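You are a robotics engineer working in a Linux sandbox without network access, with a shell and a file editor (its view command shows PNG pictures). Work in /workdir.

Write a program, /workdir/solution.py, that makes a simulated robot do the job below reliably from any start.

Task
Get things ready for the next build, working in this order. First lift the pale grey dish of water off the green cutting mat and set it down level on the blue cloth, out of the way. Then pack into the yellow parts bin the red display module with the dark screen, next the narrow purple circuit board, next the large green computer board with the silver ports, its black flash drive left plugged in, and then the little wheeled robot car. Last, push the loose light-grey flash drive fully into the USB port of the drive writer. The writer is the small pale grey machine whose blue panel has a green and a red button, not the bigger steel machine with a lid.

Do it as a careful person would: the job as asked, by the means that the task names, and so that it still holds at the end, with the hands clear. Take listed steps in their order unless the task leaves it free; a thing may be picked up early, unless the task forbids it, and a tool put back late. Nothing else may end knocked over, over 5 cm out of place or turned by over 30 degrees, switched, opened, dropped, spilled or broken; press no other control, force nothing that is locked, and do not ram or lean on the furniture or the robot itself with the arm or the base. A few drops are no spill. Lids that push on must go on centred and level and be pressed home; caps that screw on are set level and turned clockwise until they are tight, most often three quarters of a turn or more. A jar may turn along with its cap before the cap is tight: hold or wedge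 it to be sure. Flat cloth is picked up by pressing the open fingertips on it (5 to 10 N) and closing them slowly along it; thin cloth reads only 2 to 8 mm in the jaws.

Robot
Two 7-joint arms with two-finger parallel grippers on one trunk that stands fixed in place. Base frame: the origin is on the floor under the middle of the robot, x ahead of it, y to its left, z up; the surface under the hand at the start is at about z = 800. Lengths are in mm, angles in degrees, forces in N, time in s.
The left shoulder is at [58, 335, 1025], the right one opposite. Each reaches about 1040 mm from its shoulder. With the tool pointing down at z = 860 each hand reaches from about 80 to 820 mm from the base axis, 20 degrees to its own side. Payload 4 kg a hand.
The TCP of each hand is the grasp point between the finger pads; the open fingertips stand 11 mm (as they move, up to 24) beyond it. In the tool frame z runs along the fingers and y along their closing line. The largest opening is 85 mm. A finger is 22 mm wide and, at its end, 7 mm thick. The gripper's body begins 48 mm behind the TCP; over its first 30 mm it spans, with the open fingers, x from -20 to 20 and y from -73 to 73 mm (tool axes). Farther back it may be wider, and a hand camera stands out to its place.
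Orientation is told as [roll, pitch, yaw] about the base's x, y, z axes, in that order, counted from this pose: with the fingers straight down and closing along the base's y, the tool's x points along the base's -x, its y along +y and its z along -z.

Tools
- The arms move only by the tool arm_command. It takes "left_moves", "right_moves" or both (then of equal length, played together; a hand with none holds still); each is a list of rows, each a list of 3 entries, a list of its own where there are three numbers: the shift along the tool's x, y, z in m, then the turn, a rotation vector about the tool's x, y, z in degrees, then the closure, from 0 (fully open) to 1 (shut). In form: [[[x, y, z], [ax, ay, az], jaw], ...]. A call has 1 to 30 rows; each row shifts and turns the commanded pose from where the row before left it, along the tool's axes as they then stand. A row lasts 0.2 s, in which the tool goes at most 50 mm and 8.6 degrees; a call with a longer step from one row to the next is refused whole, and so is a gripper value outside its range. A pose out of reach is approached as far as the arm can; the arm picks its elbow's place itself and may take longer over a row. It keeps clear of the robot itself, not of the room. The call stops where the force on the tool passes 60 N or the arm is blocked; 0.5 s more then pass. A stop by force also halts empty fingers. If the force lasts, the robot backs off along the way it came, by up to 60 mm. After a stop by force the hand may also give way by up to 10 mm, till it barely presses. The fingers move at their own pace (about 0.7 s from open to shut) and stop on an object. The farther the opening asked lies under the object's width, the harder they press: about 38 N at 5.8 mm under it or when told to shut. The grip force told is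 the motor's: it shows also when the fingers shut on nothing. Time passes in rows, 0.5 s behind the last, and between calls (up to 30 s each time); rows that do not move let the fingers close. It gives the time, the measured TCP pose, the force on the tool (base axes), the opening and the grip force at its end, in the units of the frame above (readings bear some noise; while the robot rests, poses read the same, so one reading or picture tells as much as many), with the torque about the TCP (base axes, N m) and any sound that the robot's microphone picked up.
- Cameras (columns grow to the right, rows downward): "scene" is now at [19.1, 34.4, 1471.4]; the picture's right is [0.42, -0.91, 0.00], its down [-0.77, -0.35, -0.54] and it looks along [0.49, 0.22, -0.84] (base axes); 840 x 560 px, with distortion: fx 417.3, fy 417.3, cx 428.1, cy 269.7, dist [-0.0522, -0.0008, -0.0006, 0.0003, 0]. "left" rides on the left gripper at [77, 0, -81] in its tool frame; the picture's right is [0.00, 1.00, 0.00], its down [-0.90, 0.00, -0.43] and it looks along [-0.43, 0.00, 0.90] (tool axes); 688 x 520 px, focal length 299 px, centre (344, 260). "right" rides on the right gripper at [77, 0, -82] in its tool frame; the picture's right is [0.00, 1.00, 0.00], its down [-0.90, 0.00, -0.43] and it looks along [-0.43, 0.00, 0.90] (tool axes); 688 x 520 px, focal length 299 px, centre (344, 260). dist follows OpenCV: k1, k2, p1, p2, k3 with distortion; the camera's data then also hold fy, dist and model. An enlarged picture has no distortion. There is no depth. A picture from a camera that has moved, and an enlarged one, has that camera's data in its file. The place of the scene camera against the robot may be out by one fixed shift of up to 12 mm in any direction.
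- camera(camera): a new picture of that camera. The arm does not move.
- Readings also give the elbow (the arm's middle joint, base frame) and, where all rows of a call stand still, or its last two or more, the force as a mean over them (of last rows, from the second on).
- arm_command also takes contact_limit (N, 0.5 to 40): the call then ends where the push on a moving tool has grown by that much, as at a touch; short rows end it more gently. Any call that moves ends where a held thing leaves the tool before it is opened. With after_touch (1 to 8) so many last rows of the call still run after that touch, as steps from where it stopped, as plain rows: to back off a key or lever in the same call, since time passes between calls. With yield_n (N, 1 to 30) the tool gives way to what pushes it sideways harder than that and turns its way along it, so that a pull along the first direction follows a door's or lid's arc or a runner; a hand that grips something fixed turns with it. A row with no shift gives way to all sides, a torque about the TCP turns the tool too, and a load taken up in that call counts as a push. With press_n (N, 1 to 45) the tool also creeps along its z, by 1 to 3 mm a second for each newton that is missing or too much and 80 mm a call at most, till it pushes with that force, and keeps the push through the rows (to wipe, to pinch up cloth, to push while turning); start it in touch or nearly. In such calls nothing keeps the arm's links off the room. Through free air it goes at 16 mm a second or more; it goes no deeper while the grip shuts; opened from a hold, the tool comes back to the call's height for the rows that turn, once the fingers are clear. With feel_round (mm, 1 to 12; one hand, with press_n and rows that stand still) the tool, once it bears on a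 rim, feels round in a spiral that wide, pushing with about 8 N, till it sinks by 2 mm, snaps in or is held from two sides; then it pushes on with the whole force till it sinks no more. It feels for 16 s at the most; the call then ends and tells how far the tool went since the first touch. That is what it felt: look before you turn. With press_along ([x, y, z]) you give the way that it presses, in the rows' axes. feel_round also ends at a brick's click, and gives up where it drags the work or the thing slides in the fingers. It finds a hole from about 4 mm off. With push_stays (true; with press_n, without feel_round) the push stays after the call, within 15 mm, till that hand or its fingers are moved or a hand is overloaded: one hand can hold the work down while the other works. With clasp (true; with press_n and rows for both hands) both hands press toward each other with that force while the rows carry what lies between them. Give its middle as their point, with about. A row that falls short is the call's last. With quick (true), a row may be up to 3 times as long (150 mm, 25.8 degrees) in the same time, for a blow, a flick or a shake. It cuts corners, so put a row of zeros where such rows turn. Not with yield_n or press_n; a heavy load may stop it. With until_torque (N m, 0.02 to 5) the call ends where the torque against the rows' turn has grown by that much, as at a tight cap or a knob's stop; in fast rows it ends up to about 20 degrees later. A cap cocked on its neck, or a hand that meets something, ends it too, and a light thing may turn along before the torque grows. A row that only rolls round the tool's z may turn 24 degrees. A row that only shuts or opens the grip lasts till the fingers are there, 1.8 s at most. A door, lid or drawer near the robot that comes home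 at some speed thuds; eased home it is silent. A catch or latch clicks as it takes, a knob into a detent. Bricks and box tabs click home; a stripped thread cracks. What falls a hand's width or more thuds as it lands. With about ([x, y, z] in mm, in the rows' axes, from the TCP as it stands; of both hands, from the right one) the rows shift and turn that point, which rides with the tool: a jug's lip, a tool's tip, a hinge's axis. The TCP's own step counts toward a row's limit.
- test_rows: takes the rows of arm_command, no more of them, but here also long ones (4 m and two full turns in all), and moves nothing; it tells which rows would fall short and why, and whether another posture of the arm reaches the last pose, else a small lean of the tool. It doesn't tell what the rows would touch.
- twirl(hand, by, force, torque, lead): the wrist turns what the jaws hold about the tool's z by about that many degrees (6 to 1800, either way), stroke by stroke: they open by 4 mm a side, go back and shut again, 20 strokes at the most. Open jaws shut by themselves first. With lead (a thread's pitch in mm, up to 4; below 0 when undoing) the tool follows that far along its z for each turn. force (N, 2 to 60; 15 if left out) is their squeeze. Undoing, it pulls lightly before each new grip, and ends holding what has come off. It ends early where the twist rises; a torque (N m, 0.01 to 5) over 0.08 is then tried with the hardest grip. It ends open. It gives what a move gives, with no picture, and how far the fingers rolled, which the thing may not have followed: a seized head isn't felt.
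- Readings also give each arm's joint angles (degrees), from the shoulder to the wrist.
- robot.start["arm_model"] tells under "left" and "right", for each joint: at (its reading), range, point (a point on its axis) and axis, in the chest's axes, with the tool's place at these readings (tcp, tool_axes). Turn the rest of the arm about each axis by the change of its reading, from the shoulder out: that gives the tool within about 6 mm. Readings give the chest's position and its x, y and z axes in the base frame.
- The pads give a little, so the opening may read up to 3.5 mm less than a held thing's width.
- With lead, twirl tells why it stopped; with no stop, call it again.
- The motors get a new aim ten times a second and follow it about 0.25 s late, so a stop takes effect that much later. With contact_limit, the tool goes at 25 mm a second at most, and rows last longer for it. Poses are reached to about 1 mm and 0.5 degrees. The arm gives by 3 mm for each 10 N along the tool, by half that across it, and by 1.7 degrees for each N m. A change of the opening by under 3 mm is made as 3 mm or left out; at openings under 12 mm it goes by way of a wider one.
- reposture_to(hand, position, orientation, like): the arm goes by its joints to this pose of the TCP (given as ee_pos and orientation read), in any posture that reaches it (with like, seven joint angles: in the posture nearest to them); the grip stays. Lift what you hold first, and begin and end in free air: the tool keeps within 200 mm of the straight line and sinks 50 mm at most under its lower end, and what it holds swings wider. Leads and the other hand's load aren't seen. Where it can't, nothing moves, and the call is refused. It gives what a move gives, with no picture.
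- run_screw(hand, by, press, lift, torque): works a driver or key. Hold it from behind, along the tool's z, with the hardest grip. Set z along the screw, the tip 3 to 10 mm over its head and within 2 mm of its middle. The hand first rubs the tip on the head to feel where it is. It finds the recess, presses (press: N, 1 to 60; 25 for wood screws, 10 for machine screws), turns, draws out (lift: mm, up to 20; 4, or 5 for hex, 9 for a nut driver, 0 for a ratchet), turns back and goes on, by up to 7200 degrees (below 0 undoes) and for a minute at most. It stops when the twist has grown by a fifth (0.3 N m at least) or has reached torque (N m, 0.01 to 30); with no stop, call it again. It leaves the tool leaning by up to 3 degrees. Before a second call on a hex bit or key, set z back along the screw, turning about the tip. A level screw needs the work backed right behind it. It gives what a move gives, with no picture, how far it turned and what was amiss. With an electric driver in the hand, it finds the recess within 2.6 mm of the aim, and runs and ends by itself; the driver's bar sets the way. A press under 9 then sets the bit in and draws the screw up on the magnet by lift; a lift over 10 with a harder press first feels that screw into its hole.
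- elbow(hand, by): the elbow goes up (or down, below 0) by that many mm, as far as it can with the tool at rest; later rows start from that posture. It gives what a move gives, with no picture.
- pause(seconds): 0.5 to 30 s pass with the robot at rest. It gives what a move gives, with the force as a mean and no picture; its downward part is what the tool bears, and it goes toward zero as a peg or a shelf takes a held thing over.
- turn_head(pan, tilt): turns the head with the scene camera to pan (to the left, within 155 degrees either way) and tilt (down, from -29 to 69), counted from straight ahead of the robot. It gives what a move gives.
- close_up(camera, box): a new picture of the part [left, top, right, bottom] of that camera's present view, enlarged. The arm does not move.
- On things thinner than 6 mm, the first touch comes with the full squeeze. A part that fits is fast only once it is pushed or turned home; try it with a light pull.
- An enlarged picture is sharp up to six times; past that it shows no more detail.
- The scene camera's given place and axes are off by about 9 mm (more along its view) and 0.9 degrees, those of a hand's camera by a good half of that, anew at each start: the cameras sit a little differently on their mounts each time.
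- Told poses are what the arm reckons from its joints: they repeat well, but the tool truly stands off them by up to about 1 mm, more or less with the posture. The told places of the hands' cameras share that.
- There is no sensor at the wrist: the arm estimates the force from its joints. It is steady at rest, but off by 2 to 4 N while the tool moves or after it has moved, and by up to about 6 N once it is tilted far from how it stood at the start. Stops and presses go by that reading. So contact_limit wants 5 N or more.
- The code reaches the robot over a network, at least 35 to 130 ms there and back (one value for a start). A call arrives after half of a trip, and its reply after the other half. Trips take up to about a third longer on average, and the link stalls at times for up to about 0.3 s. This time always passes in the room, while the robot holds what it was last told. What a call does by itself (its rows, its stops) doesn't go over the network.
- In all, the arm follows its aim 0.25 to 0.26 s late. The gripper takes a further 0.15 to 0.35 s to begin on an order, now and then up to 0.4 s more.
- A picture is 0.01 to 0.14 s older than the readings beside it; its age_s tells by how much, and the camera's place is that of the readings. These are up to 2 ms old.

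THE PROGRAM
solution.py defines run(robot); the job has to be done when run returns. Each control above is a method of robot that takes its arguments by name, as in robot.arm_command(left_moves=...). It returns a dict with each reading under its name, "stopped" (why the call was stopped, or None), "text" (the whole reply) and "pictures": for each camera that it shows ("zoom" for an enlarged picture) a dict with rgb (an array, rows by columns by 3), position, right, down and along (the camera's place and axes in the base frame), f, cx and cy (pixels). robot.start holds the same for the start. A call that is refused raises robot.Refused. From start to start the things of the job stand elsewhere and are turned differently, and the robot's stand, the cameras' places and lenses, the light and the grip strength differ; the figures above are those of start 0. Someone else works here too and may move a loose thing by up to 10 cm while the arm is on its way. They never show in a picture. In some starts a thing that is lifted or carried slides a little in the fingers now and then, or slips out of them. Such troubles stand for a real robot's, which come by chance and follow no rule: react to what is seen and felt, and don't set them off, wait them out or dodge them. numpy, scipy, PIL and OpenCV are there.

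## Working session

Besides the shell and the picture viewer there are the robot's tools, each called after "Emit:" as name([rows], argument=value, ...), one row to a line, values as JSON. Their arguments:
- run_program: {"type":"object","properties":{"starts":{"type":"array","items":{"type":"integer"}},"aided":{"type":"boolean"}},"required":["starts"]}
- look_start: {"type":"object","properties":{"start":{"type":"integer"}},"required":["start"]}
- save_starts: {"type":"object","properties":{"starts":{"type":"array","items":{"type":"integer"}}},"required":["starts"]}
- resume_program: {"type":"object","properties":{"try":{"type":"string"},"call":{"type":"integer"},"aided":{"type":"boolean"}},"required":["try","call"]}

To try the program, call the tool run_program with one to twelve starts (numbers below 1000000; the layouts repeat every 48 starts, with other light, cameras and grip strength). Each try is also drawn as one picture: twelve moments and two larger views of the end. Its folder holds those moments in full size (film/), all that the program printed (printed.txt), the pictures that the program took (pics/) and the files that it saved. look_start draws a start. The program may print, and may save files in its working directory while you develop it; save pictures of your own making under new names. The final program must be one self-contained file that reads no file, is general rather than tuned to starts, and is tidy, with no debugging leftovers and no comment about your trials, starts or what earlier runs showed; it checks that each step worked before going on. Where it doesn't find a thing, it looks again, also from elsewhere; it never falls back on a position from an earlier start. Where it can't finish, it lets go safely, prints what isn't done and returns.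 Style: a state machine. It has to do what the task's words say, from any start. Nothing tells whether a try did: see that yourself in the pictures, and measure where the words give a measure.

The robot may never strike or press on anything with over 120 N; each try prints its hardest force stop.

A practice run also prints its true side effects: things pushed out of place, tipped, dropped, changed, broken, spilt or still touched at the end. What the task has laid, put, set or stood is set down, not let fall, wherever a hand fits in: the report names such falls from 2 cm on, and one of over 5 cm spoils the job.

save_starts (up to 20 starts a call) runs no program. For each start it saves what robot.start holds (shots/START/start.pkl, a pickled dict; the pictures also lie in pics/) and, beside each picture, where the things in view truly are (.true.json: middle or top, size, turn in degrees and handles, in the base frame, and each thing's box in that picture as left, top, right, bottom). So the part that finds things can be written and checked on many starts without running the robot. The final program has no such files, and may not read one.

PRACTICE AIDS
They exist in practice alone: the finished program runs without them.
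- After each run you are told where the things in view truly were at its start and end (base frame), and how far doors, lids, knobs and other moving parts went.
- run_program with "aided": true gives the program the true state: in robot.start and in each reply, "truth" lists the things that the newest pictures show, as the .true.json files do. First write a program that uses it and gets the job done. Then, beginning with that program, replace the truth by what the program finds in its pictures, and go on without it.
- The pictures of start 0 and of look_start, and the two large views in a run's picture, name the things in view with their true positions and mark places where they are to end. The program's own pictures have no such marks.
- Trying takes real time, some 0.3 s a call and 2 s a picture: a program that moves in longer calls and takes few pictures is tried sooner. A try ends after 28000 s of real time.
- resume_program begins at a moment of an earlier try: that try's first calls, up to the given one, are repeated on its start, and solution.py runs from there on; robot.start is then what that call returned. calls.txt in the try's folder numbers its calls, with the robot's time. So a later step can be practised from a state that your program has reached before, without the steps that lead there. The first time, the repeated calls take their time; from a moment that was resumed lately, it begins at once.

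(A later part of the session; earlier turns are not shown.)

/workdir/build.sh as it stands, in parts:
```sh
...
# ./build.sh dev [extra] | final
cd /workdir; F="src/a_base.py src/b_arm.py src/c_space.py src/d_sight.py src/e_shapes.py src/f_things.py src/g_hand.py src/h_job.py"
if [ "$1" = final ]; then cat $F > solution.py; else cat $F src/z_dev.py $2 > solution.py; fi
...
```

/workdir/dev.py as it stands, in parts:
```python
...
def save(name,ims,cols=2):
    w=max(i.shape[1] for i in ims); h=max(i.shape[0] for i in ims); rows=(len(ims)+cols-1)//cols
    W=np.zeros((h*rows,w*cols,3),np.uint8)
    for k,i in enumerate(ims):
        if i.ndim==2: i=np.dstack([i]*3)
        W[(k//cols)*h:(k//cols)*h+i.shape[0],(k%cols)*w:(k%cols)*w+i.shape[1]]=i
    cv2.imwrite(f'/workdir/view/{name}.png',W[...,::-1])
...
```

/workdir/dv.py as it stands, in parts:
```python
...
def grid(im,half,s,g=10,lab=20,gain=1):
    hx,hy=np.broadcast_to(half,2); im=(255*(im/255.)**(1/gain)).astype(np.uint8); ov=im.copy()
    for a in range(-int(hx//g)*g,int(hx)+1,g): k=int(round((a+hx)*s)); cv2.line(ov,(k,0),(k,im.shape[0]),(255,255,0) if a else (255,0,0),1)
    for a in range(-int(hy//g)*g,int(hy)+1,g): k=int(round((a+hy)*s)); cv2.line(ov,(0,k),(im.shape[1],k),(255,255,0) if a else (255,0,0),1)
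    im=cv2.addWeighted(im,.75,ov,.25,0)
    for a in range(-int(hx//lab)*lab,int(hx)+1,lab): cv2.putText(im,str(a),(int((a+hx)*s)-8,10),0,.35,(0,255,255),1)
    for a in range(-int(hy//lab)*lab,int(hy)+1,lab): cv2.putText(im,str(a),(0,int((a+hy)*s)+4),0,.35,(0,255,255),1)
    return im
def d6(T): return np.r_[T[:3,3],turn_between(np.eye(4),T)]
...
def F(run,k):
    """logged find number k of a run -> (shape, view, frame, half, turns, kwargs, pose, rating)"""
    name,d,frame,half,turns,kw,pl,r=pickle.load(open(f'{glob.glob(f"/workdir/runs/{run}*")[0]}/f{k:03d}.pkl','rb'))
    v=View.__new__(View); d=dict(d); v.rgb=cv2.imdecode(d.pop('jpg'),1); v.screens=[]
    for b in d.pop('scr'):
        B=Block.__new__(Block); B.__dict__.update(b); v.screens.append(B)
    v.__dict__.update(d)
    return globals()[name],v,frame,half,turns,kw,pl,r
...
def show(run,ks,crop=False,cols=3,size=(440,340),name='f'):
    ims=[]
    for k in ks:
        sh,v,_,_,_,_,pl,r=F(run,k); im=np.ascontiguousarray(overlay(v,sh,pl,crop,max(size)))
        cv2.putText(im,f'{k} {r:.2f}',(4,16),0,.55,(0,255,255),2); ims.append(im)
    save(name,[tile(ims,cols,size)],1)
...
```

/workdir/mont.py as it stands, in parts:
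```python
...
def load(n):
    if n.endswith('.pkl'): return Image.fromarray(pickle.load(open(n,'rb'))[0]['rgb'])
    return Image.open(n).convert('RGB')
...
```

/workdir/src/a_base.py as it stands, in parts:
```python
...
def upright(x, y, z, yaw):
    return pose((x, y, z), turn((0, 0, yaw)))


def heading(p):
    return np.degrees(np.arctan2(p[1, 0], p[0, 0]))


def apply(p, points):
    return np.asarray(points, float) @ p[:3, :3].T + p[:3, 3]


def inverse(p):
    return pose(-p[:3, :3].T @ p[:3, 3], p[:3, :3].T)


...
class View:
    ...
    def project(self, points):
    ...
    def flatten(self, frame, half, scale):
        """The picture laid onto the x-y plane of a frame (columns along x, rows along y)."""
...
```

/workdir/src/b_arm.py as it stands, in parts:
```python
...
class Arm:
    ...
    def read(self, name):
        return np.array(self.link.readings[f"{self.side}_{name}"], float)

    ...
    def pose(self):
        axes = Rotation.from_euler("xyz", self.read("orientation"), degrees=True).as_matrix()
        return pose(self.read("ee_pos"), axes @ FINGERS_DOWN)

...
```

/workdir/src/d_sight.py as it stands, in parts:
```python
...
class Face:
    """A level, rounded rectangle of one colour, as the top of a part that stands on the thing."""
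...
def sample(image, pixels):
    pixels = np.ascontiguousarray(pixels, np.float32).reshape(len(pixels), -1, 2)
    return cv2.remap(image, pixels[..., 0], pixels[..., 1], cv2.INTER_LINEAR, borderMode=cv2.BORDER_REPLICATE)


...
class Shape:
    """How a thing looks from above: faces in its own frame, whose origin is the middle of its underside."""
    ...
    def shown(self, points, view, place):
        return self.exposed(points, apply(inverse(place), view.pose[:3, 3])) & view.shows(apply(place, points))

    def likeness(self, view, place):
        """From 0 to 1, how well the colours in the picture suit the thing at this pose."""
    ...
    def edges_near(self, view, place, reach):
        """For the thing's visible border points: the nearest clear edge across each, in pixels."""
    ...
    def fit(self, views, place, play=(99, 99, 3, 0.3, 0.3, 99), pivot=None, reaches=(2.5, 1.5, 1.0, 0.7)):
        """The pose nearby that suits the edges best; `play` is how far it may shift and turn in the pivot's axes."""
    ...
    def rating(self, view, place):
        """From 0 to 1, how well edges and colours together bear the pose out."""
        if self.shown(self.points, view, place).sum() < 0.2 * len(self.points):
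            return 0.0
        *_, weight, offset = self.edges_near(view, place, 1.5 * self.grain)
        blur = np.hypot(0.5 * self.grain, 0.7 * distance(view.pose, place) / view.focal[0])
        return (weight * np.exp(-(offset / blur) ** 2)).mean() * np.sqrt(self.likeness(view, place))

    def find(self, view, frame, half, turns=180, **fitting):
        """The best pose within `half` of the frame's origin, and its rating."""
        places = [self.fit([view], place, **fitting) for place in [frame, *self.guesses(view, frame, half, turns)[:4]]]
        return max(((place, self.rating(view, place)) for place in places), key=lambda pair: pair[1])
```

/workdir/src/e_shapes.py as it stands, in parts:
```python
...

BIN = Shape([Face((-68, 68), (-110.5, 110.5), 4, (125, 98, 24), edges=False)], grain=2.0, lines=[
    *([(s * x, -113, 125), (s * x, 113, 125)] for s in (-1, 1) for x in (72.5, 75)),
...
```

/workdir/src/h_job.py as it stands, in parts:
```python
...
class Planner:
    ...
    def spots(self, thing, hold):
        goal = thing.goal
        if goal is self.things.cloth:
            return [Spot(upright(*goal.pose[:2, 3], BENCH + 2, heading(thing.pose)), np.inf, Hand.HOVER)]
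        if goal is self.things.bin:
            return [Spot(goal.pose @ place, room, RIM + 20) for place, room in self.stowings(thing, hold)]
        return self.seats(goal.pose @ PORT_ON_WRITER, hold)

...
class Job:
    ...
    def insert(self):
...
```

View /workdir/view/f.png

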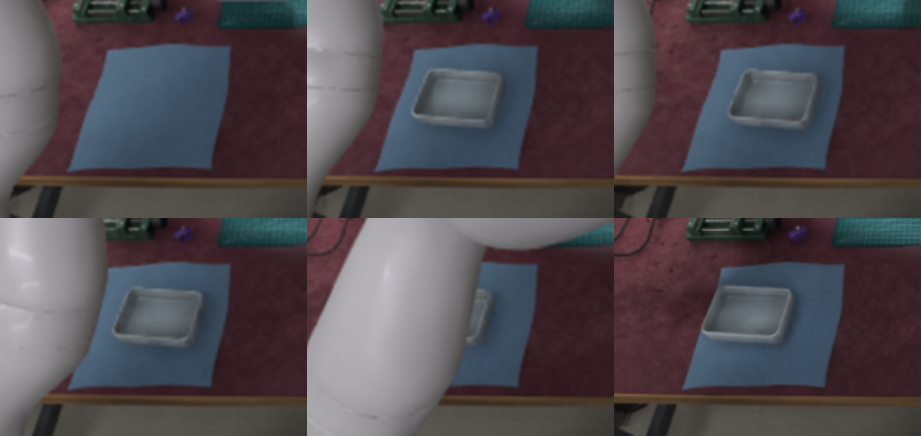

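```bash
cd /workdir && grep -v "^ *>" runs/016_start1/log.txt | cut -c1-170 | grep -n "" | sed -n '1,22p' ; echo ...; grep -v "^ *>" runs/016_start1/log.txt | cut -c1-170 | awk '/== deliver dish/,/== advance dish/'; grep -v "^ *>" runs/016_start1/log.txt | cut -c1-170 | awk '/== plan robot car/,0' | head -70; ls runs/016_start1/film runs/016_start1/pics | head -30
```

```text
1:== survey dish of water call 0 real 0
2:1 t6 arm l 25  P 269.3 539.6 1091.2 O 0.1 0.2 -179.8 F 1.5 -0.1 2.0 w 85.2 g 0.1 
3:2 t11 arm r 25  P 270.6 -539.9 1089.7 O -0.2 -0.2 -179.9 F 0.3 -2.2 1.2 w 85.2 g 0.1 
4:   find#1 MAT call 4 r 0.48 667.1 45.0 790.0 0.2 -0.1 -0.6 | rel 107.1 45.0 -10.0 0.2 -0.1 -0.6 3.0s
5:   find#2 BIN call 4 r 0.39 335.8 -166.8 803.3 0.2 0.1 -146.3 | rel -224.2 -166.8 3.3 0.2 0.1 -146.3 7.1s
6:== calibrate dish of water call 4 real 17
7:6 t22 arm l 9  P 331.1 300.0 1049.7 O 0.0 -0.2 -179.9 F 1.7 0.9 1.1 w 85.2 g 0.0 
8:7 t30 rep l 0  P 436.2 300.1 1053.2 O -0.4 19.8 -179.9 F 0.2 -0.6 -0.1 w 85.2 g 0.1 
9:!! TROUBLE the left arm finds no clear way
10:== recover dish of water call 7 real 25
11:8 t33 arm l 10  P 270.6 540.9 1087.8 O 0.4 0.4 179.6 F 0.7 -0.9 0.9 w 85.2 g 0.0 
12:9 t34 arm r 3  P 270.4 -540.2 1089.6 O 0.1 0.1 -179.9 F 1.3 0.2 0.0 w 85.2 g 0.0 
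13:== survey dish of water call 9 real 27
14:10 t36 arm l 3  P 269.8 540.3 1090.1 O -0.1 -0.1 -179.9 F 0.7 0.3 0.7 w 85.2 g 0.0 
15:11 t37 arm r 3  P 270.3 -540.2 1089.6 O 0.1 0.1 -179.9 F 1.5 -0.1 0.4 w 85.2 g 0.0 
16:   find#3 MAT call 13 r 0.48 666.2 44.2 790.4 0.2 -0.2 -0.6 | rel 106.2 44.2 -9.6 0.2 -0.2 -0.6 1.5s
17:   find#4 BIN call 13 r 0.35 335.3 -168.4 802.3 -0.5 -0.8 -146.8 | rel -224.7 -168.4 2.3 -0.5 -0.8 -146.8 5.5s
18:== calibrate dish of water call 13 real 37
19:15 t47 arm l 9  P 329.7 300.1 1050.2 O -0.2 -0.1 -179.9 F 0.3 1.5 0.7 w 85.2 g 0.0 
20:16 t54 rep l 0  P 435.5 300.1 1053.6 O -0.3 19.9 180.0 F 0.0 -0.2 -0.4 w 85.2 g 0.1 
21:17 t57 arm l 10  P 575.5 43.8 1001.1 O 0.2 20.2 -179.8 F -0.7 0.9 0.8 w 85.2 g 0.1 
22:19 t59 arm l 6  P 545.4 155.3 1100.0 O 0.3 19.9 179.7 F 1.1 -1.2 -0.3 w 85.2 g 0.1 
...
== deliver dish of water call 80 real 171
81 t182 arm l 23  P 419.0 345.6 909.4 O -1.1 0.3 -90.6 F 1.4 0.1 -1.4 w 2.8 g 36.1 
   find#27 DISH call 82 r 0.55 378.9 345.8 870.7 -1.5 -0.6 179.1 | rel -1.8 -0.0 -0.6 -0.5 0.7 -0.5 0.1s
   find#28 CLOTH call 83 r 0.68 376.9 347.3 802.5 -0.0 0.0 -179.2 | rel -0.1 -0.5 -0.1 -0.0 -0.0 0.1 0.2s
84 t184 arm l 3  P 416.6 347.9 900.2 O -2.2 -0.4 -90.1 F 1.5 -0.9 0.0 w 2.8 g 36.4 
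85 t189 arm l 26 {'contact_limit': 6.0} P 417.8 347.7 843.4 O -2.1 0.2 -90.1 F 1.5 0.6 0.6 w 2.8 g 36.2 STOP  row 20 (left hand): the force on the tool changed by as much
86 t190 arm l 4  P 417.9 347.7 842.0 O -2.1 0.2 -90.1 F 1.1 -0.4 0.8 w 24.0 g 0.2 
87 t193 arm l 9  P 418.0 347.8 908.8 O -2.1 0.2 -90.1 F 0.6 0.1 0.8 w 24.0 g 0.1 
== verify dish of water call 87 real 202
88 t195 arm l 4  P 418.0 347.8 908.6 O -2.1 0.2 -90.5 F 0.3 0.0 0.9 w 84.8 g 0.1 
   find#29 DISH call 89 r 0.47 374.9 348.4 802.9 -4.2 -1.7 -179.6 | rel 2.1 -0.8 -2.5 1.1 -2.7 0.7 0.3s
== advance dish of water call 89 real 204
== plan robot car call 151 real 301
152 t340 arm r 3  P 270.4 -539.8 1090.1 O 0.3 -0.1 -179.9 F 0.1 -1.0 -1.2 w 85.2 g 0.0 
== grasp robot car call 152 real 302
153 t342 arm l 4  P 327.3 -162.9 973.8 O -0.6 14.3 34.7 F 0.4 0.5 1.0 w 78.4 g 0.1 
154 t347 arm l 20  P 725.1 169.1 900.0 O 0.1 7.8 87.3 F 1.0 -0.3 0.5 w 78.4 g 0.1 
   find#53 CAR call 155 r 0.65 707.9 176.9 801.8 0.0 -0.1 -93.1 | rel 1.9 -11.4 4.5 0.1 -0.0 -0.2 0.3s
156 t349 arm l 3  P 713.5 166.5 904.6 O -0.1 8.3 86.8 F 2.1 0.4 1.5 w 78.4 g 0.0 
   find#54 CAR call 157 r 0.61 708.3 176.9 801.7 0.1 -0.1 -93.1 | rel -0.0 0.4 -0.1 0.1 0.0 -0.0 0.3s
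158 t351 arm l 6  P 713.9 167.4 874.3 O 0.0 7.8 86.8 F 0.8 0.3 1.7 w 78.4 g 0.2 
159 t355 arm l 16 {'contact_limit': 6.0} P 713.8 166.2 833.9 O 0.0 7.9 86.8 F 1.0 -1.6 3.2 w 78.4 g 0.0 
160 t357 arm l 4  P 714.0 166.2 838.5 O 0.1 7.9 87.1 F 1.9 -0.8 7.0 w 66.0 g 40.1 
161 t360 arm l 13  P 713.5 166.5 903.7 O -0.2 8.0 87.0 F 1.3 -0.5 -1.2 w 66.0 g 40.1 
== dispatch robot car call 161 real 313
   find#55 CAR call 162 r 0.49 707.7 177.2 869.2 1.5 -0.8 -92.5 | rel -0.7 -0.5 -2.1 1.3 0.5 0.5 0.2s
== deliver robot car call 162 real 314
163 t367 arm l 26  P 346.3 -194.7 991.5 O 1.4 8.5 34.6 F 1.3 0.9 0.1 w 66.0 g 40.8 
   find#56 CAR call 164 r 0.57 350.0 -184.0 956.7 0.1 0.4 -145.1 | rel 1.0 0.6 -0.3 -0.2 0.1 0.0 0.2s
   find#57 BIN call 165 r 0.26 346.7 -167.6 808.7 0.0 -0.0 -145.3 | rel 0.1 0.5 2.1 0.0 0.0 0.1 0.8s
167 t370 arm l 4  P 347.6 -196.0 980.4 O 1.0 8.8 34.0 F 1.4 0.4 0.3 w 66.0 g 40.1 
168 t372 arm l 30 {'contact_limit': 6.0} P 347.6 -195.5 946.7 O 1.0 9.2 34.1 F 0.3 0.7 -0.3 w 66.0 g 40.2 STOP  row 9 (left hand): the force on the tool changed by as muc
!! TROUBLE the robot car met something on its way down
== recover robot car call 168 real 327
169 t374 arm r 3  P 270.2 -539.7 1090.2 O 0.3 -0.1 -179.9 F 1.3 -2.2 -0.8 w 85.2 g 0.0 
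170 t376 arm l 7  P 347.1 -195.3 987.0 O 1.3 8.6 34.2 F 1.7 1.1 -1.6 w 66.0 g 40.4 
171 t383 arm l 30  P 550.0 55.3 1015.1 O 0.7 8.1 68.9 F 0.9 -0.7 -0.2 w 66.0 g 40.0 
172 t389 arm l 27  P 715.1 166.3 906.9 O 0.3 8.0 87.1 F -0.6 1.2 -0.4 w 66.0 g 40.4 
   find#58 BIN call 173 r 0.27 348.4 -168.3 806.9 0.3 0.4 -145.2 | rel 1.9 0.1 3.9 0.3 0.4 -145.2 2.3s
   find#59 BIN call 174 r 0.27 348.1 -168.4 807.4 0.2 0.4 -145.2 | rel -0.3 -0.1 0.4 0.2 0.4 -145.2 1.2s
175 t394 arm r 4  P 270.2 -539.7 1090.2 O 0.3 -0.1 -179.9 F 0.7 -2.0 0.0 w 85.2 g 0.1 
176 t398 arm r 9  P 328.7 -301.5 1051.5 O -0.1 0.2 -179.9 F -0.6 -0.6 0.2 w 85.2 g 0.1 
177 t400 rep r 0  P 443.3 -234.3 1055.2 O -0.1 25.1 -149.6 F -1.3 0.2 -1.0 w 85.2 g 0.2 
178 t402 arm r 6  P 319.0 -183.4 1054.3 O -0.1 24.9 -149.8 F -0.8 -0.6 0.6 w 85.2 g 0.1 
   find#60 BIN call 180 r 0.27 365.7 -192.2 801.1 -0.1 -0.0 34.8 | rel 19.1 -23.8 -1.9 -0.1 -0.0 34.8 2.3s
   find#61 BIN call 181 r 0.25 371.1 -198.2 804.6 -0.0 -0.0 34.6 | rel 5.4 -6.0 3.5 -0.0 -0.0 34.6 1.2s
182 t409 arm r 12  P 268.9 -539.3 1090.2 O 0.2 0.0 179.7 F 0.5 -1.9 0.6 w 85.2 g 0.1 
   find#62 BIN call 183 r 0.29 352.9 -174.7 800.6 0.1 -0.2 -145.4 | rel 22.9 -44.7 -2.4 0.1 -0.2 -145.4 2.4s
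   find#63 BIN call 184 r 0.28 352.0 -173.2 800.2 0.0 -0.1 -145.3 | rel -0.9 1.5 -0.3 0.0 -0.1 -145.3 1.3s
   find#64 BIN call 185 r 0.23 395.4 -237.3 807.5 0.2 -0.0 34.7 | rel 65.4 152.7 4.5 0.2 -0.0 34.7 2.6s
   find#65 BIN call 186 r 0.22 378.5 -213.6 808.8 0.0 -0.0 34.7 | rel -16.9 23.7 1.4 0.0 -0.0 34.7 1.2s
   find#66 BIN call 187 r 0.10 566.0 -213.5 804.4 -0.0 -0.1 -89.9 | rel -24.0 -83.5 1.4 -0.0 -0.1 -89.9 2.4s
   find#67 BIN call 188 r 0.10 360.2 -4.2 802.1 -0.0 0.0 -0.0 | rel 30.2 -134.2 -0.9 -0.0 0.0 -0.0 2.1s
189 t424 arm r 4  P 269.0 -539.1 1090.2 O 0.2 0.0 179.8 F 0.6 -2.0 0.7 w 85.2 g 0.0 
190 t429 arm r 21  P 303.2 -148.6 1054.8 O 0.1 25.2 -142.4 F -0.6 0.0 -0.5 w 85.2 g 0.1 
   find#68 BIN call 192 r 0.29 351.9 -171.8 801.3 0.0 -0.1 -145.3 | rel 21.9 -41.8 -1.7 0.0 -0.1 -145.3 2.4s
   find#69 BIN call 193 r 0.28 351.6 -171.7 800.7 0.0 0.2 -145.4 | rel -0.3 0.0 -0.6 0.0 0.2 -145.4 1.0s
194 t436 arm r 12  P 269.4 -539.3 1089.7 O 0.0 -0.1 179.9 F 0.4 -1.6 0.6 w 85.2 g 0.1 
195 t438 arm r 4  P 269.5 -539.1 1089.7 O 0.0 -0.1 179.9 F 0.4 -1.6 0.5 w 85.2 g 0.1 
196 t440 arm r 7  P 299.5 -383.5 1053.9 O 0.1 25.0 168.5 F -1.3 -1.3 0.5 w 85.2 g 0.2 
   find#70 BIN call 198 r 0.07 426.1 -238.9 803.3 0.0 0.0 121.7 | rel 96.1 151.1 0.3 0.0 0.0 121.7 2.4s
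199 t444 arm r 7  P 270.3 -539.8 1090.4 O 0.0 0.0 -180.0 F 0.0 -1.6 -0.8 w 85.2 g 0.0 
200 t446 arm r 4  P 270.2 -539.7 1090.4 O 0.0 0.0 -179.9 F 0.2 -1.5 -0.8 w 85.2 g 0.1 
201 t450 arm r 15  P 560.6 -140.5 1053.6 O -0.1 25.2 -158.9 F -0.6 -1.0 -0.9 w 85.2 g 0.2 
   find#71 BIN call 203 r 0.03 632.0 -228.6 802.4 -0.0 -0.0 -90.0 | rel 42.0 -98.6 -0.6 -0.0 -0.0 -90.0 2.3s
204 t456 arm r 15  P 270.2 -540.8 1091.9 O 0.2 -0.1 179.9 F 0.8 -1.4 0.1 w 85.2 g 0.1 
205 t457 arm r 4  P 270.2 -540.7 1091.9 O 0.2 0.0 179.9 F 0.8 -1.3 0.1 w 85.2 g 0.0 
206 t461 arm r 9  P 329.4 -300.2 1050.2 O 0.2 -0.1 180.0 F -0.6 -2.9 -1.0 w 85.2 g 0.0 
207 t465 rep r 0  P 395.2 -187.2 1055.5 O 0.0 25.1 -120.0 F 0.2 -1.7 -0.9 w 85.2 g 0.1 
208 t468 arm r 10  P 313.6 104.2 1053.4 O 0.0 24.9 -120.1 F 0.2 0.8 -0.6 w 85.2 g 0.1 
   find#72 BIN call 210 r 0.03 321.9 26.4 802.0 -0.0 -0.0 -178.8 | rel -8.1 -103.6 -1.0 -0.0 -0.0 -178.8 2.1s
211 t473 arm r 10  P 396.1 -188.1 1054.8 O 0.1 24.9 -120.1 F -1.1 -1.3 0.3 w 85.2 g 0.0 
212 t478 rep r 0  P 329.8 -300.2 1050.4 O 0.0 0.2 -179.8 F 0.2 -0.6 0.3 w 85.2 g 0.0 
213 t480 arm r 9  P 269.2 -539.9 1090.8 O 0.0 -0.2 179.8 F 1.3 0.9 0.7 w 85.2 g 0.0 
   find#73 BIN call 214 r 0.07 523.5 -369.9 803.6 0.1 -0.0 177.5 | rel -66.5 20.1 0.6 0.1 -0.0 177.5 2.6s
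   find#74 BIN call 215 r 0.05 479.9 -11.8 804.0 -0.0 -0.0 -77.6 | rel -110.1 -141.8 1.0 -0.0 -0.0 -77.6 2.6s
   find#75 BIN call 216 r 0.05 701.6 -195.9 803.0 0.1 -0.1 -94.4 | rel -148.4 -65.9 0.0 0.1 -0.1 -94.4 2.6s
   find#76 BIN call 217 r 0.06 782.2 -467.2 802.8 -0.1 0.2 -0.4 | rel -67.8 -77.2 -0.2 -0.1 0.2 -0.4 2.6s
   find#77 BIN call 218 r 0.01 287.5 258.7 801.7 0.0 0.1 0.1 | rel -42.5 -131.3 -1.3 0.0 0.1 0.1 2.3s
   find#78 BIN call 219 r 0.01 743.5 41.9 802.4 -0.0 0.1 6.0 | rel -106.5 -88.1 -0.6 -0.0 0.1 6.0 2.5s
   find#79 BIN call 220 r 0.00 584.0 297.2 807.5 0.1 0.2 -89.7 | rel -6.0 -92.8 4.5 0.1 0.2 -89.7 2.6s
   find#80 BIN call 221 r 0.03 811.9 488.9 803.1 -0.0 -0.0 91.8 | rel -38.1 98.9 0.1 -0.0 -0.0 91.8 2.6s
runs/016_start1/film:
00_0s.png
01_36s.png
02_76s.png
03_125s.png
04_176s.png
05_255s.png
06_367s.png
07_512s.png
08_670s.png
09_830s.png
10_972s.png
11_1129s.png

runs/016_start1/pics:
000_left.json
000_left.png
000_right.json
000_right.png
000_scene.json
000_scene.png
006_scene.json
006_scene.png
007_zoom.json
007_zoom.png
018_scene.json
018_scene.png
019_zoom.json
019_zoom.png
025_left.json
```

View /workdir/runs/016_start1/film.png

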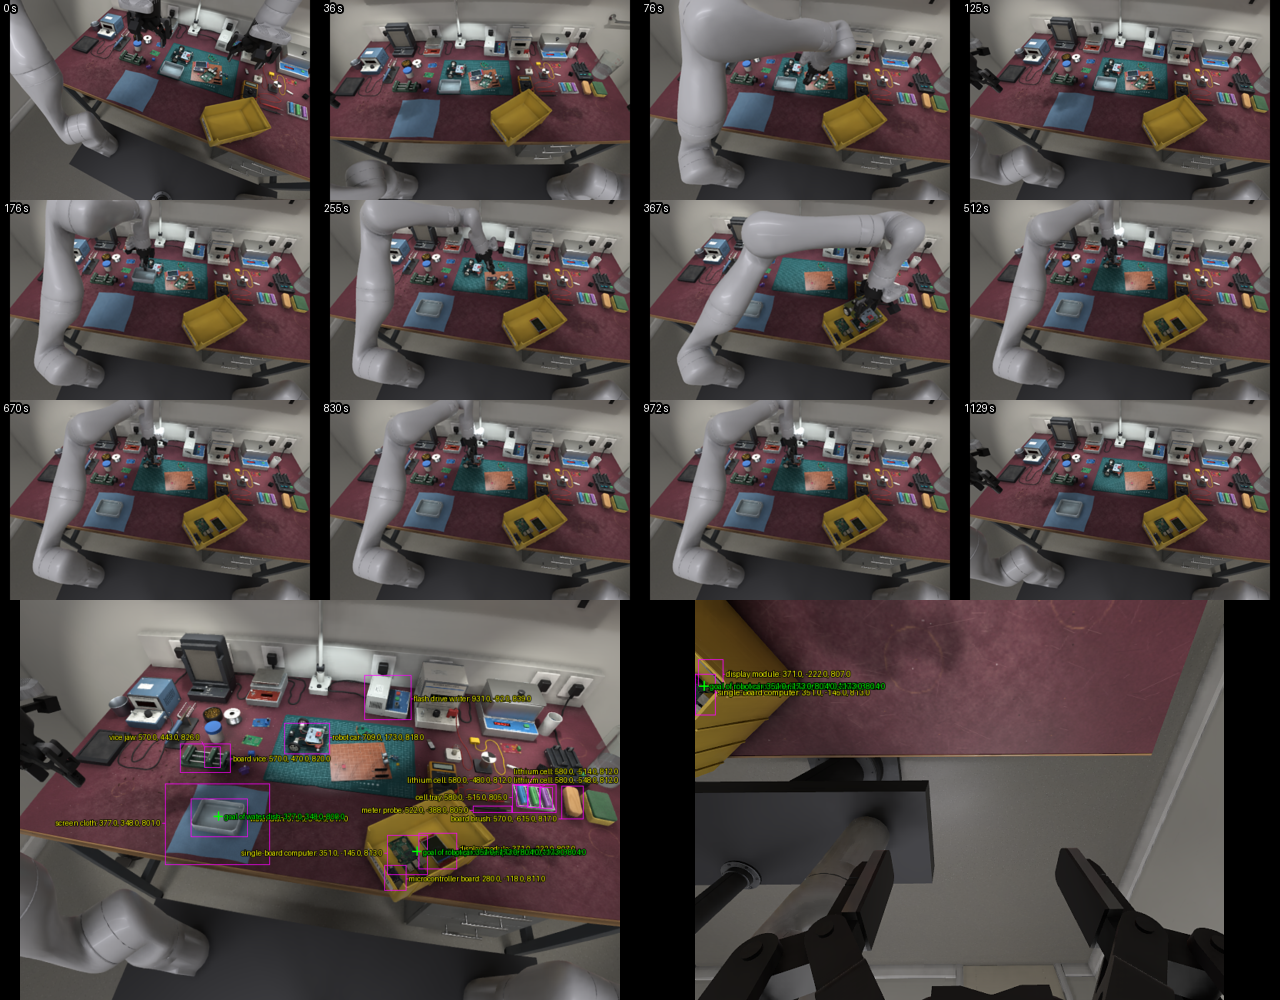

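```bash
cd /workdir && head -c 900 runs/016_start1/calls.txt; echo; cat runs/016_start1/pics/025_left.json | head -c 700; echo; python - <<'E'
import pickle,numpy as np
np.set_printoptions(suppress=True,precision=0,linewidth=170)
for s in range(0,48,3):
    st=pickle.load(open(f'/workdir/shots/{s}/start.pkl','rb'))
    print(s,np.array(st['left_joint angles']),np.array(st['right_joint angles']),np.array(st['left_ee_pos']),np.array(st['left_orientation']),np.array(st['right_orientation']))
print(st['arm_model']['left']['range'])
E
python - <<'E'
import sys; sys.path.insert(0,'/workdir')
from dv import *
show('016_start1',[5,6,57,58,60,68],crop=True)
E
```

```text
1 5.7 s arm_command
2 11.4 s arm_command
3 12.8 s turn_head
4 12.9 s camera
5 19.4 s close_up
6 22.5 s arm_command
7 29.9 s reposture_to
8 33.0 s arm_command
9 34.2 s arm_command
10 35.6 s arm_command
11 36.8 s arm_command
12 38.1 s turn_head
13 38.2 s camera
14 44.4 s close_up
15 47.4 s arm_command
16 54.4 s reposture_to
17 57.1 s arm_command
18 57.2 s camera
19 59.1 s arm_command
20 59.3 s camera
21 62.4 s arm_command
22 62.5 s camera
23 64.5 s arm_command
24 64.7 s camera
25 69.4 s arm_command
26 69.6 s camera
27 73.3 s reposture_to
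28 76.5 s arm_command
29 76.6 s camera
30 78.3 s arm_command
31 78.4 s camera
32 81.7 s arm_command
33 81.9 s camera
34 89.0 s arm_command
35 93.6 s arm_command
36 93.7 s camera
37 95.6 s arm_command
38 95.8 s camera
39 99.1 s arm_command
40 99.2 s camera
41 101.1 s arm_command
42 101.3 s camera
43 104.4 s arm_command
44 104.5 s camera
45 108.7 s reposture
{"position": [618.3, 43.9, 1104.4], "right": [0.0042, -1.0, 0.0021], "down": [-0.9958, -0.0039, 0.0916], "along": [-0.0916, -0.0024, -0.9958], "f": 298.6, "cx": 344.0, "cy": 260.0, "age_s": 0.053}
0 [-27.   7. -47.  85.   5.  90. 160.] [  2.  17. -34.  80.   9.  86. 145.] [ 390.  244. 1136.] [0. 0. 0.] [0. 0. 0.]
3 [  4.   6. -14.  82.   1.  92. 162.] [  3.  22. -38.  81.  13.  82. 139.] [ 398.  231. 1145.] [0. 0. 0.] [0. 0. 0.]
6 [-41.  28. -90.  90.  28.  91. 131.] [-12.  12. -42.  74.   8.  96. 152.] [ 400.  226. 1095.] [ 0.  0. -0.] [ 0. -0.  0.]
9 [-54.  15. -85.  85.  15.  94. 150.] [ 18.  22. -22.  72.   8.  88. 142.] [ 380.  258. 1146.] [0. 0. 0.] [0. 0. 0.]
12 [-41.  17. -58.  84.  14.  87. 163.] [  7.  20. -32.  76.  11.  87. 142.] [ 442.  316. 1106.] [0. 0. 0.] [0. 0. 0.]
15 [  4.  14. -26.  77.   6.  90. 150.] [-24.  22. -67.  85.  20.  87. 137.] [ 429.  164. 1124.] [0. 0. 0.] [0. 0. 0.]
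18 [ -6.  13. -34.  89.   7.  81. 151.] [ 34.   9.  -4.  79.   1.  92. 142.] [ 418.  192. 1077.] [0. 0. 0.] [0. 0. 0.]
21 [  24.   19.   50.   76.  -14.   91. -156.] [ 40.  14.  -1.  69.   0.  97. 139.] [ 483.  400. 1118.] [ 0. -0.  0.] [0. 0. 0.]
24 [-10.  16. -25.  82.   7.  83. 166.] [ -1.  18. -39.  75.  11.  91. 143.] [ 471.  271. 1084.] [0. 0. 0.] [0. 0. 0.]
27 [-12.  14. -24.  85.   6.  82. 168.] [ -4.  18. -41.  80.  12.  86. 143.] [ 463.  285. 1080.] [-0.  0.  0.] [ 0.  0. -0.]
30 [ -1.  12. -29.  77.   6.  93. 153.] [ -7.  17. -44.  80.  12.  88. 144.] [ 420.  188. 1144.] [0. 0. 0.] [ 0. -0.  0.]
33 [ -6.  12. -35.  84.   7.  86. 152.] [ 17.   8. -22.  80.   3.  92. 142.] [ 418.  193. 1106.] [0. 0. 0.] [0. 0. 0.]
36 [  9.   7. -10.  86.   1.  87. 161.] [-23.  23. -68.  82.  21.  89. 136.] [ 405.  218. 1119.] [0. 0. 0.] [ 0. -0.  0.]
39 [  6.   8. -15.  86.   2.  87. 159.] [ 28.   5.  -7.  80.   1.  94. 145.] [ 408.  212. 1114.] [0. 0. 0.] [ 0.  0. -0.]
42 [-49.  28. -79.  89.  27.  86. 149.] [ 36.  10.  -2.  78.   0.  93. 142.] [ 442.  314. 1069.] [-0.  0. -0.] [ 0. -0.  0.]
45 [118. -32.  79.  83.  32. 101. 146.] [ 13.  20. -25.  70.   8.  92. 144.] [ 424.  340. 1141.] [ 0. -0.  0.] [ 0. -0.  0.]
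[[-175.0, 175.0], [-126.0, 126.0], [-175.0, 175.0], [2.0, 145.0], [-175.0, 175.0], [-117.0, 117.0], [-175.0, 175.0]]
```

View /workdir/view/f.png

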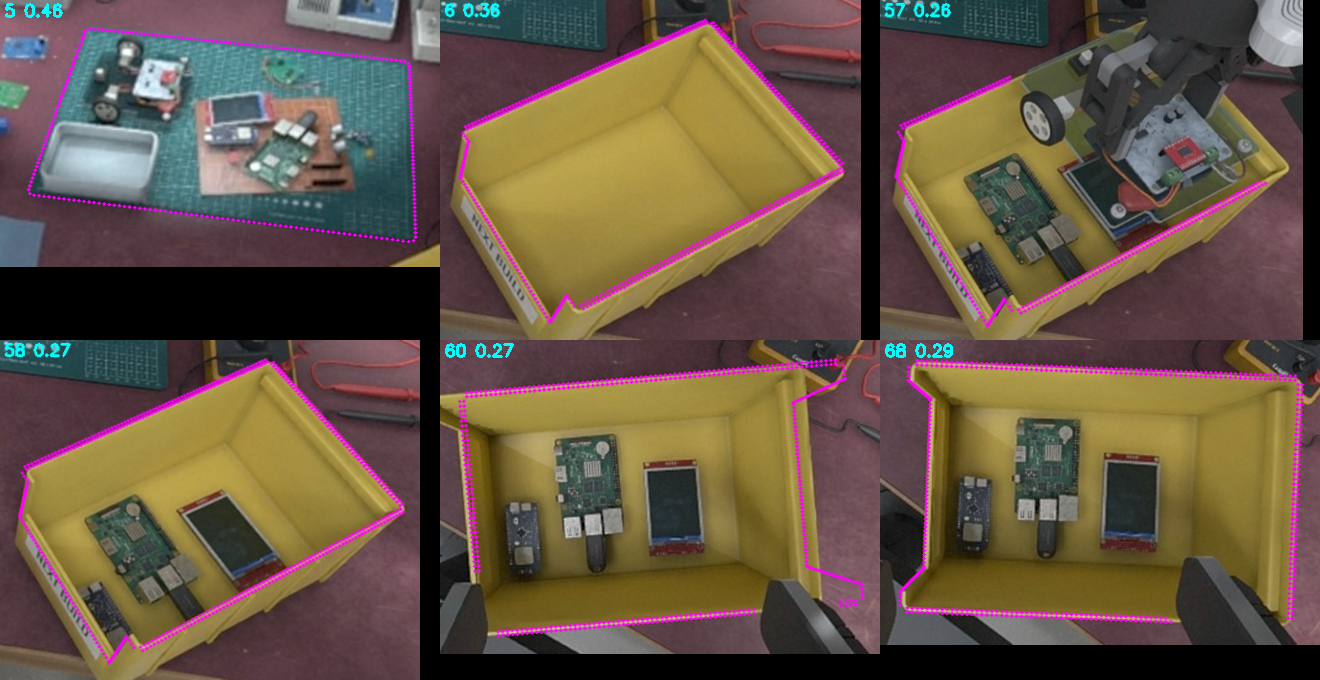

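```bash
cd /workdir && python - <<'E'
import sys; sys.path.insert(0,'/workdir')
from dv import *
import json
for c in ['scene','left']:
    for t in json.load(open(f'/workdir/shots/1/pics/000_{c}.true.json'))['things']:
        if t['name'] in('robot car','parts bin','board bin','water dish'): print(t)
print([n.split('/')[-1] for n in glob.glob('runs/009_start5/*car*')])
C=cals
ims=[]
sh,v,fr,_,_,_,pl,r=F('016_start1',54)
ims.append(grid(v.flatten(pl@pose((0,0,11)),85,3.5)[0],85,3.5,gain=1.5))
sh,v,fr,_,_,_,pl,r=F('016_start1',57); pc=F('016_start1',56)[6]
ims.append(grid(v.flatten(pc@pose((0,0,11)),85,3.5)[0],85,3.5,gain=1.5))
save('f',[np.hstack(ims)],1)
E
```

```text
{'name': 'water dish', 'centre': [570.0, 195.0, 819.0], 'size': [86.0, 125.0, 32.0], 'yaw': 0.0, 'tilt': 0, 'foot_top_z': [803.0, 835.0], 'box': [420, 170, 487, 223]}
{'name': 'board bin', 'top': [350.0, -171.0, 804.0], 'size': [136.0, 221.0], 'yaw': -146.0}
{'name': 'robot car', 'centre': [710.0, 175.0, 818.0], 'size': [132.0, 125.0, 31.0], 'yaw': -93.0, 'tilt': 0, 'foot_top_z': [803.0, 834.0], 'box': [450, 135, 515, 183]}
{'name': 'parts bin', 'centre': [350.0, -171.0, 862.0], 'size': [150.0, 235.0, 125.0], 'yaw': -146.0, 'tilt': 0, 'foot_top_z': [800.0, 925.0], 'handles': [[285.0, -77.0, 865.0]], 'box': [531, 271, 732, 411]}
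{'name': 'water dish', 'centre': [570.0, 195.0, 819.0], 'size': [86.0, 125.0, 32.0], 'yaw': 0.0, 'tilt': 0, 'foot_top_z': [803.0, 835.0], 'box': [278, 264, 363, 320]}
{'name': 'board bin', 'top': [350.0, -171.0, 804.0], 'size': [136.0, 221.0], 'yaw': -146.0}
{'name': 'robot car', 'centre': [710.0, 175.0, 818.0], 'size': [132.0, 125.0, 31.0], 'yaw': -93.0, 'tilt': 0, 'foot_top_z': [803.0, 834.0], 'box': [276, 328, 352, 384]}
{'name': 'parts bin', 'centre': [350.0, -171.0, 862.0], 'size': [150.0, 235.0, 125.0], 'yaw': -146.0, 'tilt': 0, 'foot_top_z': [800.0, 925.0], 'handles': [[285.0, -77.0, 865.0]], 'box': [0, 11, 134, 243]}
['car_3.pkl', 'car_1.pkl', 'car_2.pkl']
```

View /workdir/view/f.png

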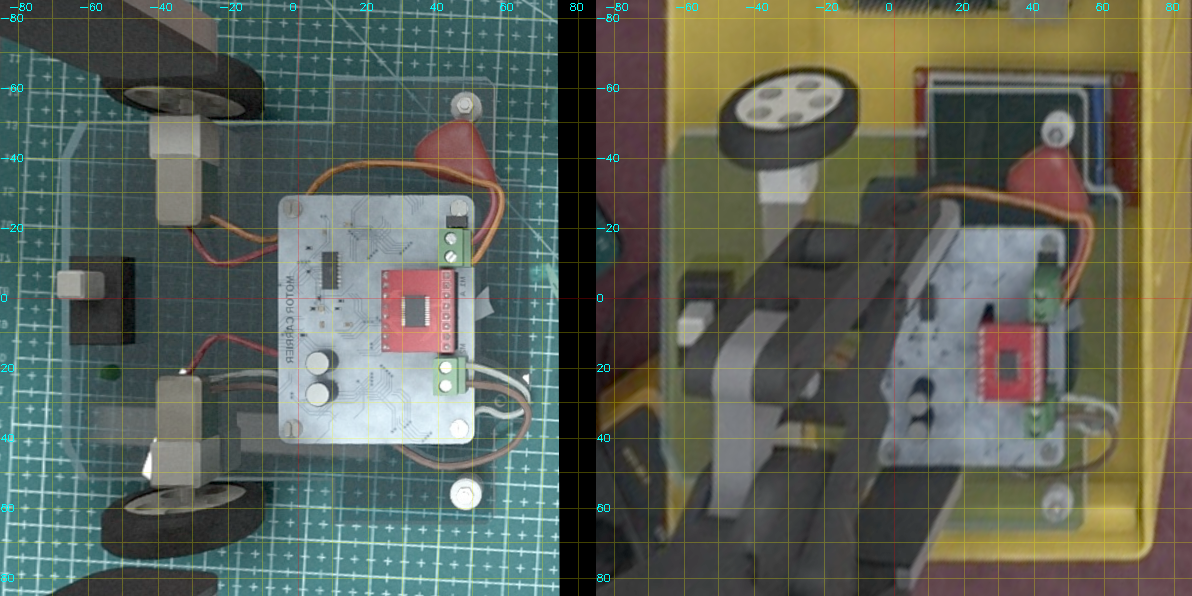

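```bash
cd /workdir && grep "^==" runs/016_start1/log.txt | tail -1; grep "^==" runs/016_start0/log.txt | tail -1; ls -la --time-style=full-iso runs/016_start0/f001.pkl runs/016_start0/log.txt runs/016_start1/f001.pkl runs/016_start1/log.txt; grep -A8 "== grasp dish" runs/016_start1/log.txt | cut -c1-150 | tail -3;  grep " arm l" runs/016_start1/log.txt | awk '$1>=76 && $1<=79' | cut -c1-150; grep "  >" runs/016_start*/log.txt | cut -c1-200 | sort | uniq -c | sort -rn | head -12; grep -n "^==\|real" runs/012*/log.txt | head -20
```

```text
== give_up robot car call 496 real 1190
== give_up flash drive call 193 real 1253
-rw-r--r-- 1 agent agent 130193 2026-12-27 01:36:03.470685984 +0000 runs/016_start0/f001.pkl
-rw-r--r-- 1 agent agent  20231 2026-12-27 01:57:04.763277118 +0000 runs/016_start0/log.txt
-rw-r--r-- 1 agent agent 122899 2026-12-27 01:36:04.277268296 +0000 runs/016_start1/f001.pkl
-rw-r--r-- 1 agent agent  45674 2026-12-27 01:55:55.611273812 +0000 runs/016_start1/log.txt
77 t171 arm l 16 {'contact_limit': 6.0} P 613.5 195.1 845.3 O -0.1 0.2 -90.5 F 1.0 0.1 3.1 w 23.6 g 0.1 
78 t173 arm l 4  P 613.3 195.0 845.4 O 0.3 0.3 -90.5 F 1.1 0.2 2.3 w 2.8 g 36.4 
79 t176 arm l 13  P 613.5 195.8 914.6 O 0.1 0.2 -90.5 F 1.6 0.2 -1.7 w 2.8 g 36.6 
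76 t167 arm l 5  P 613.7 195.8 884.7 O -0.1 0.2 -90.5 F 0.3 0.5 3.2 w 23.6 g 0.0 
77 t171 arm l 16 {'contact_limit': 6.0} P 613.5 195.1 845.3 O -0.1 0.2 -90.5 F 1.0 0.1 3.1 w 23.6 g 0.1 
78 t173 arm l 4  P 613.3 195.0 845.4 O 0.3 0.3 -90.5 F 1.1 0.2 2.3 w 2.8 g 36.4 
79 t176 arm l 13  P 613.5 195.8 914.6 O 0.1 0.2 -90.5 F 1.6 0.2 -1.7 w 2.8 g 36.6 
1:== survey dish of water call 0 real 0
8:== calibrate dish of water call 4 real 14
65:== plan dish of water call 58 real 112
68:== grasp dish of water call 59 real 112
84:== deliver dish of water call 67 real 131
99:== plan display module call 75 real 164
102:== grasp display module call 76 real 166
126:== deliver display module call 86 real 182
151:== plan purple circuit board call 102 real 205
154:== grasp purple circuit board call 103 real 206
170:== deliver purple circuit board call 111 real 218
```

```bash
cd /workdir && python - <<'E'
import sys; sys.path.insert(0,'/workdir')
from dv import *
ims=[]
for run,ks,T in (('016_start0',[5,51,57],upright(381,-195,800,-169)),('016_start1',[6,57,58,68],upright(350,-171,800,-146))):
  for k in ks:
    sh,v,fr,half,turns,kw,pl,r=F(run,k)
    p,r2=sh.find(v,upright(*pl[:2,3],800,heading(pl)),20,turns=6,play=(99,99,.2,.1,.1,99))
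    seen=sh.shown(sh.spots,v,p); col=np.median(sample(v.rgb,v.project(apply(p,sh.spots[seen])))[:,0],axis=0)
    pts,px,ac,w,off=sh.edges_near(v,p,1.5*sh.grain)
    out=[]
    for nm,m in dict(xo=np.abs(np.abs(pts[:,0])-75)<.1,xi=np.abs(np.abs(pts[:,0])-72.5)<.1,yo=np.abs(pts[:,1]-117.5)<.1,yi=np.abs(pts[:,1]-115)<.1,fr=pts[:,1]<-116).items(): out.append('%s %.2f/%.1f'%(nm,w[m].mean(),np.median(np.abs(off[m]))) if m.any() else nm+' -')
    print(run[-1],k,'r %.2f %.2f'%(r,r2),d6(inverse(T)@p)[[0,1,2,5]],'like %.2f'%sh.likeness(v,p),col,*out)
    if k in(68,6,5): ims.append(grid(v.flatten(p@pose((0,0,125)),(90,135),2.6)[0],(90,135),2.6,gain=1.3))
save('f',[np.hstack(ims)],1)
E
```

```text
0 5 r 0.50 0.43 [-0.33 -2.31  0.01  0.2 ] like 0.63 [126.  98.  33.] xo 0.94/0.7 xi 0.94/0.3 yo 0.98/1.0 yi 0.98/1.7 fr 0.82/0.6
0 51 r 0.47 0.43 [-0.22 -2.34 -0.02  0.17] like 0.44 [110.  87.  31.] xo 0.92/0.1 xi 0.94/0.2 yo 0.98/0.9 yi 0.98/1.9 fr 0.85/0.6
0 57 r 0.39 0.36 [-0.27 -2.33 -0.01  0.13] like 0.30 [98. 77. 31.] xo 0.92/0.2 xi 0.96/0.2 yo 0.98/0.9 yi 0.98/1.9 fr 0.84/0.5
1 6 r 0.36 0.37 [-2.8   3.09  0.04  0.67] like 0.50 [142. 119.  44.] xo 0.96/0.4 xi 0.64/0.3 yo 0.98/2.3 yi 0.98/0.1 fr 0.71/0.4
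1 57 r 0.26 0.24 [-0.44 -3.8   0.    0.74] like 0.17 [96. 84. 41.] xo 0.82/0.2 xi 0.95/0.4 yo - yi - fr 0.64/0.8
1 58 r 0.27 0.25 [-0.39 -1.   -0.    0.7 ] like 0.22 [110.   93.5  43. ] xo 0.89/0.1 xi 0.94/0.6 yo 0.65/0.4 yi 0.35/0.9 fr 0.77/1.6
1 68 r 0.29 0.29 [-0.95  2.16  0.17  0.63] like 0.17 [79. 68. 37.] xo 0.95/0.2 xi 0.74/0.4 yo 0.89/0.2 yi 0.70/1.0 fr 0.95/1.1
```

View /workdir/view/f.png

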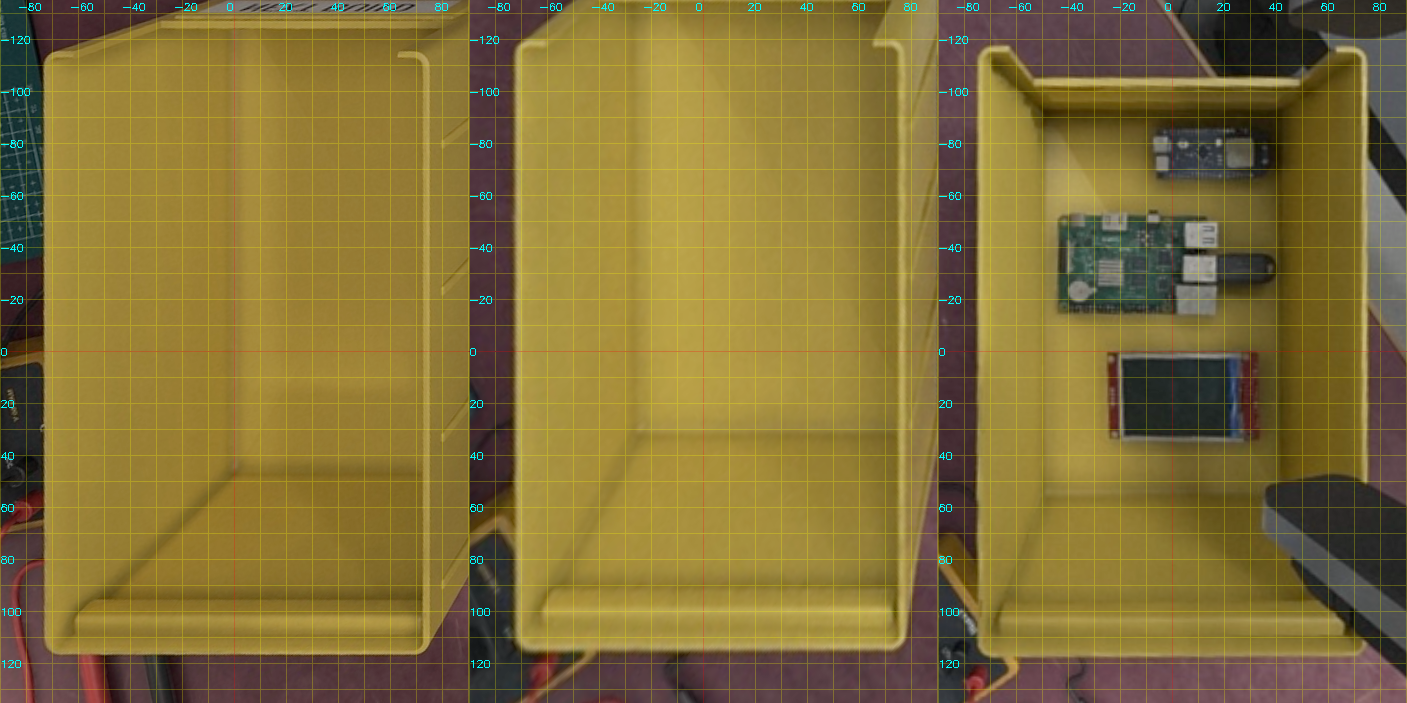

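```bash
cd /workdir && python - <<'E'
import re
p='src/e_shapes.py'; s=open(p).read()
i=s.index('BIN = Shape(')
s=s[:i]+'''BIN = Shape([Face((-72, 72), (-70, 114), 124, (140, 114, 40), edges=False)], grain=2.0, lines=[
    *([(x, -113, 125), (x, 113, 125)] for x in (-75, 75)),
    [(-70, 117.5, 125), (70, 117.5, 125)],
    [(-62, -115.5, 65), (62, -115.5, 65)],
    *([(s * 63, -117.5, 125), end] for s in (-1, 1) for end in ((s * 71, -117.5, 125), (s * 63, -115.5, 65)))])
'''
open(p,'w').write(s)
E
cat > bintest.py <<'E'
import sys; sys.path.insert(0,'/workdir')
from dv import *
for run,ks,T in (('016_start0',[2,5,40,46,51,57],upright(381,-195,800,-169)),('016_start1',[2,6,57,58,60,68],upright(350,-171,800,-146))):
  for k in ks:
    sh,v,fr,half,turns,kw,pl,r=F(run,k)
    p,r2=sh.find(v,upright(*T[:2,3]+[30,-20],800,0),150,play=(99,99,.2,.1,.1,99))
    p2=sh.fit([v],p@upright(0,0,0,180),play=(99,99,.2,.1,.1,99))
    print(run[-1],k,'r %.2f %.2f'%(r,r2),d6(inverse(T)@p)[[0,1,2,5]],'like %.2f'%sh.likeness(v,p),'flip %.2f'%sh.rating(v,p2))
E
python bintest.py
```

```text
0 2 r 0.51 0.72 [-2.81  2.81 -0.03  0.4 ] like 0.89 flip 0.51
0 5 r 0.50 0.61 [ 0.33 -3.06 -0.06  0.12] like 0.90 flip 0.36
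0 40 r 0.53 0.53 [ 0.03 -0.87 -0.02  0.26] like 0.93 flip 0.47
0 46 r 0.54 0.41 [ 38.92 -18.11  -0.     0.22] like 0.75 flip 0.39
0 51 r 0.47 0.56 [-2.78 -3.18  0.    0.19] like 0.78 flip 0.43
0 57 r 0.39 0.36 [-1.21 -4.05 -0.    1.17] like 0.57 flip 0.30
1 2 r 0.39 0.53 [ 6.62 -9.29  0.02 -0.18] like 0.93 flip 0.30
1 6 r 0.36 0.52 [-1.35  1.07 -0.02 -0.25] like 0.95 flip 0.33
1 57 r 0.26 0.48 [-3.21  6.85 -0.    0.77] like 0.52 flip 0.35
1 58 r 0.27 0.40 [-2.46  3.43 -0.05  1.23] like 0.79 flip 0.27
1 60 r 0.27 0.59 [-0.82  2.63  0.02  0.7 ] like 0.56 flip 0.34
1 68 r 0.29 0.55 [-1.02  4.37  0.04  0.62] like 0.63 flip 0.35
```

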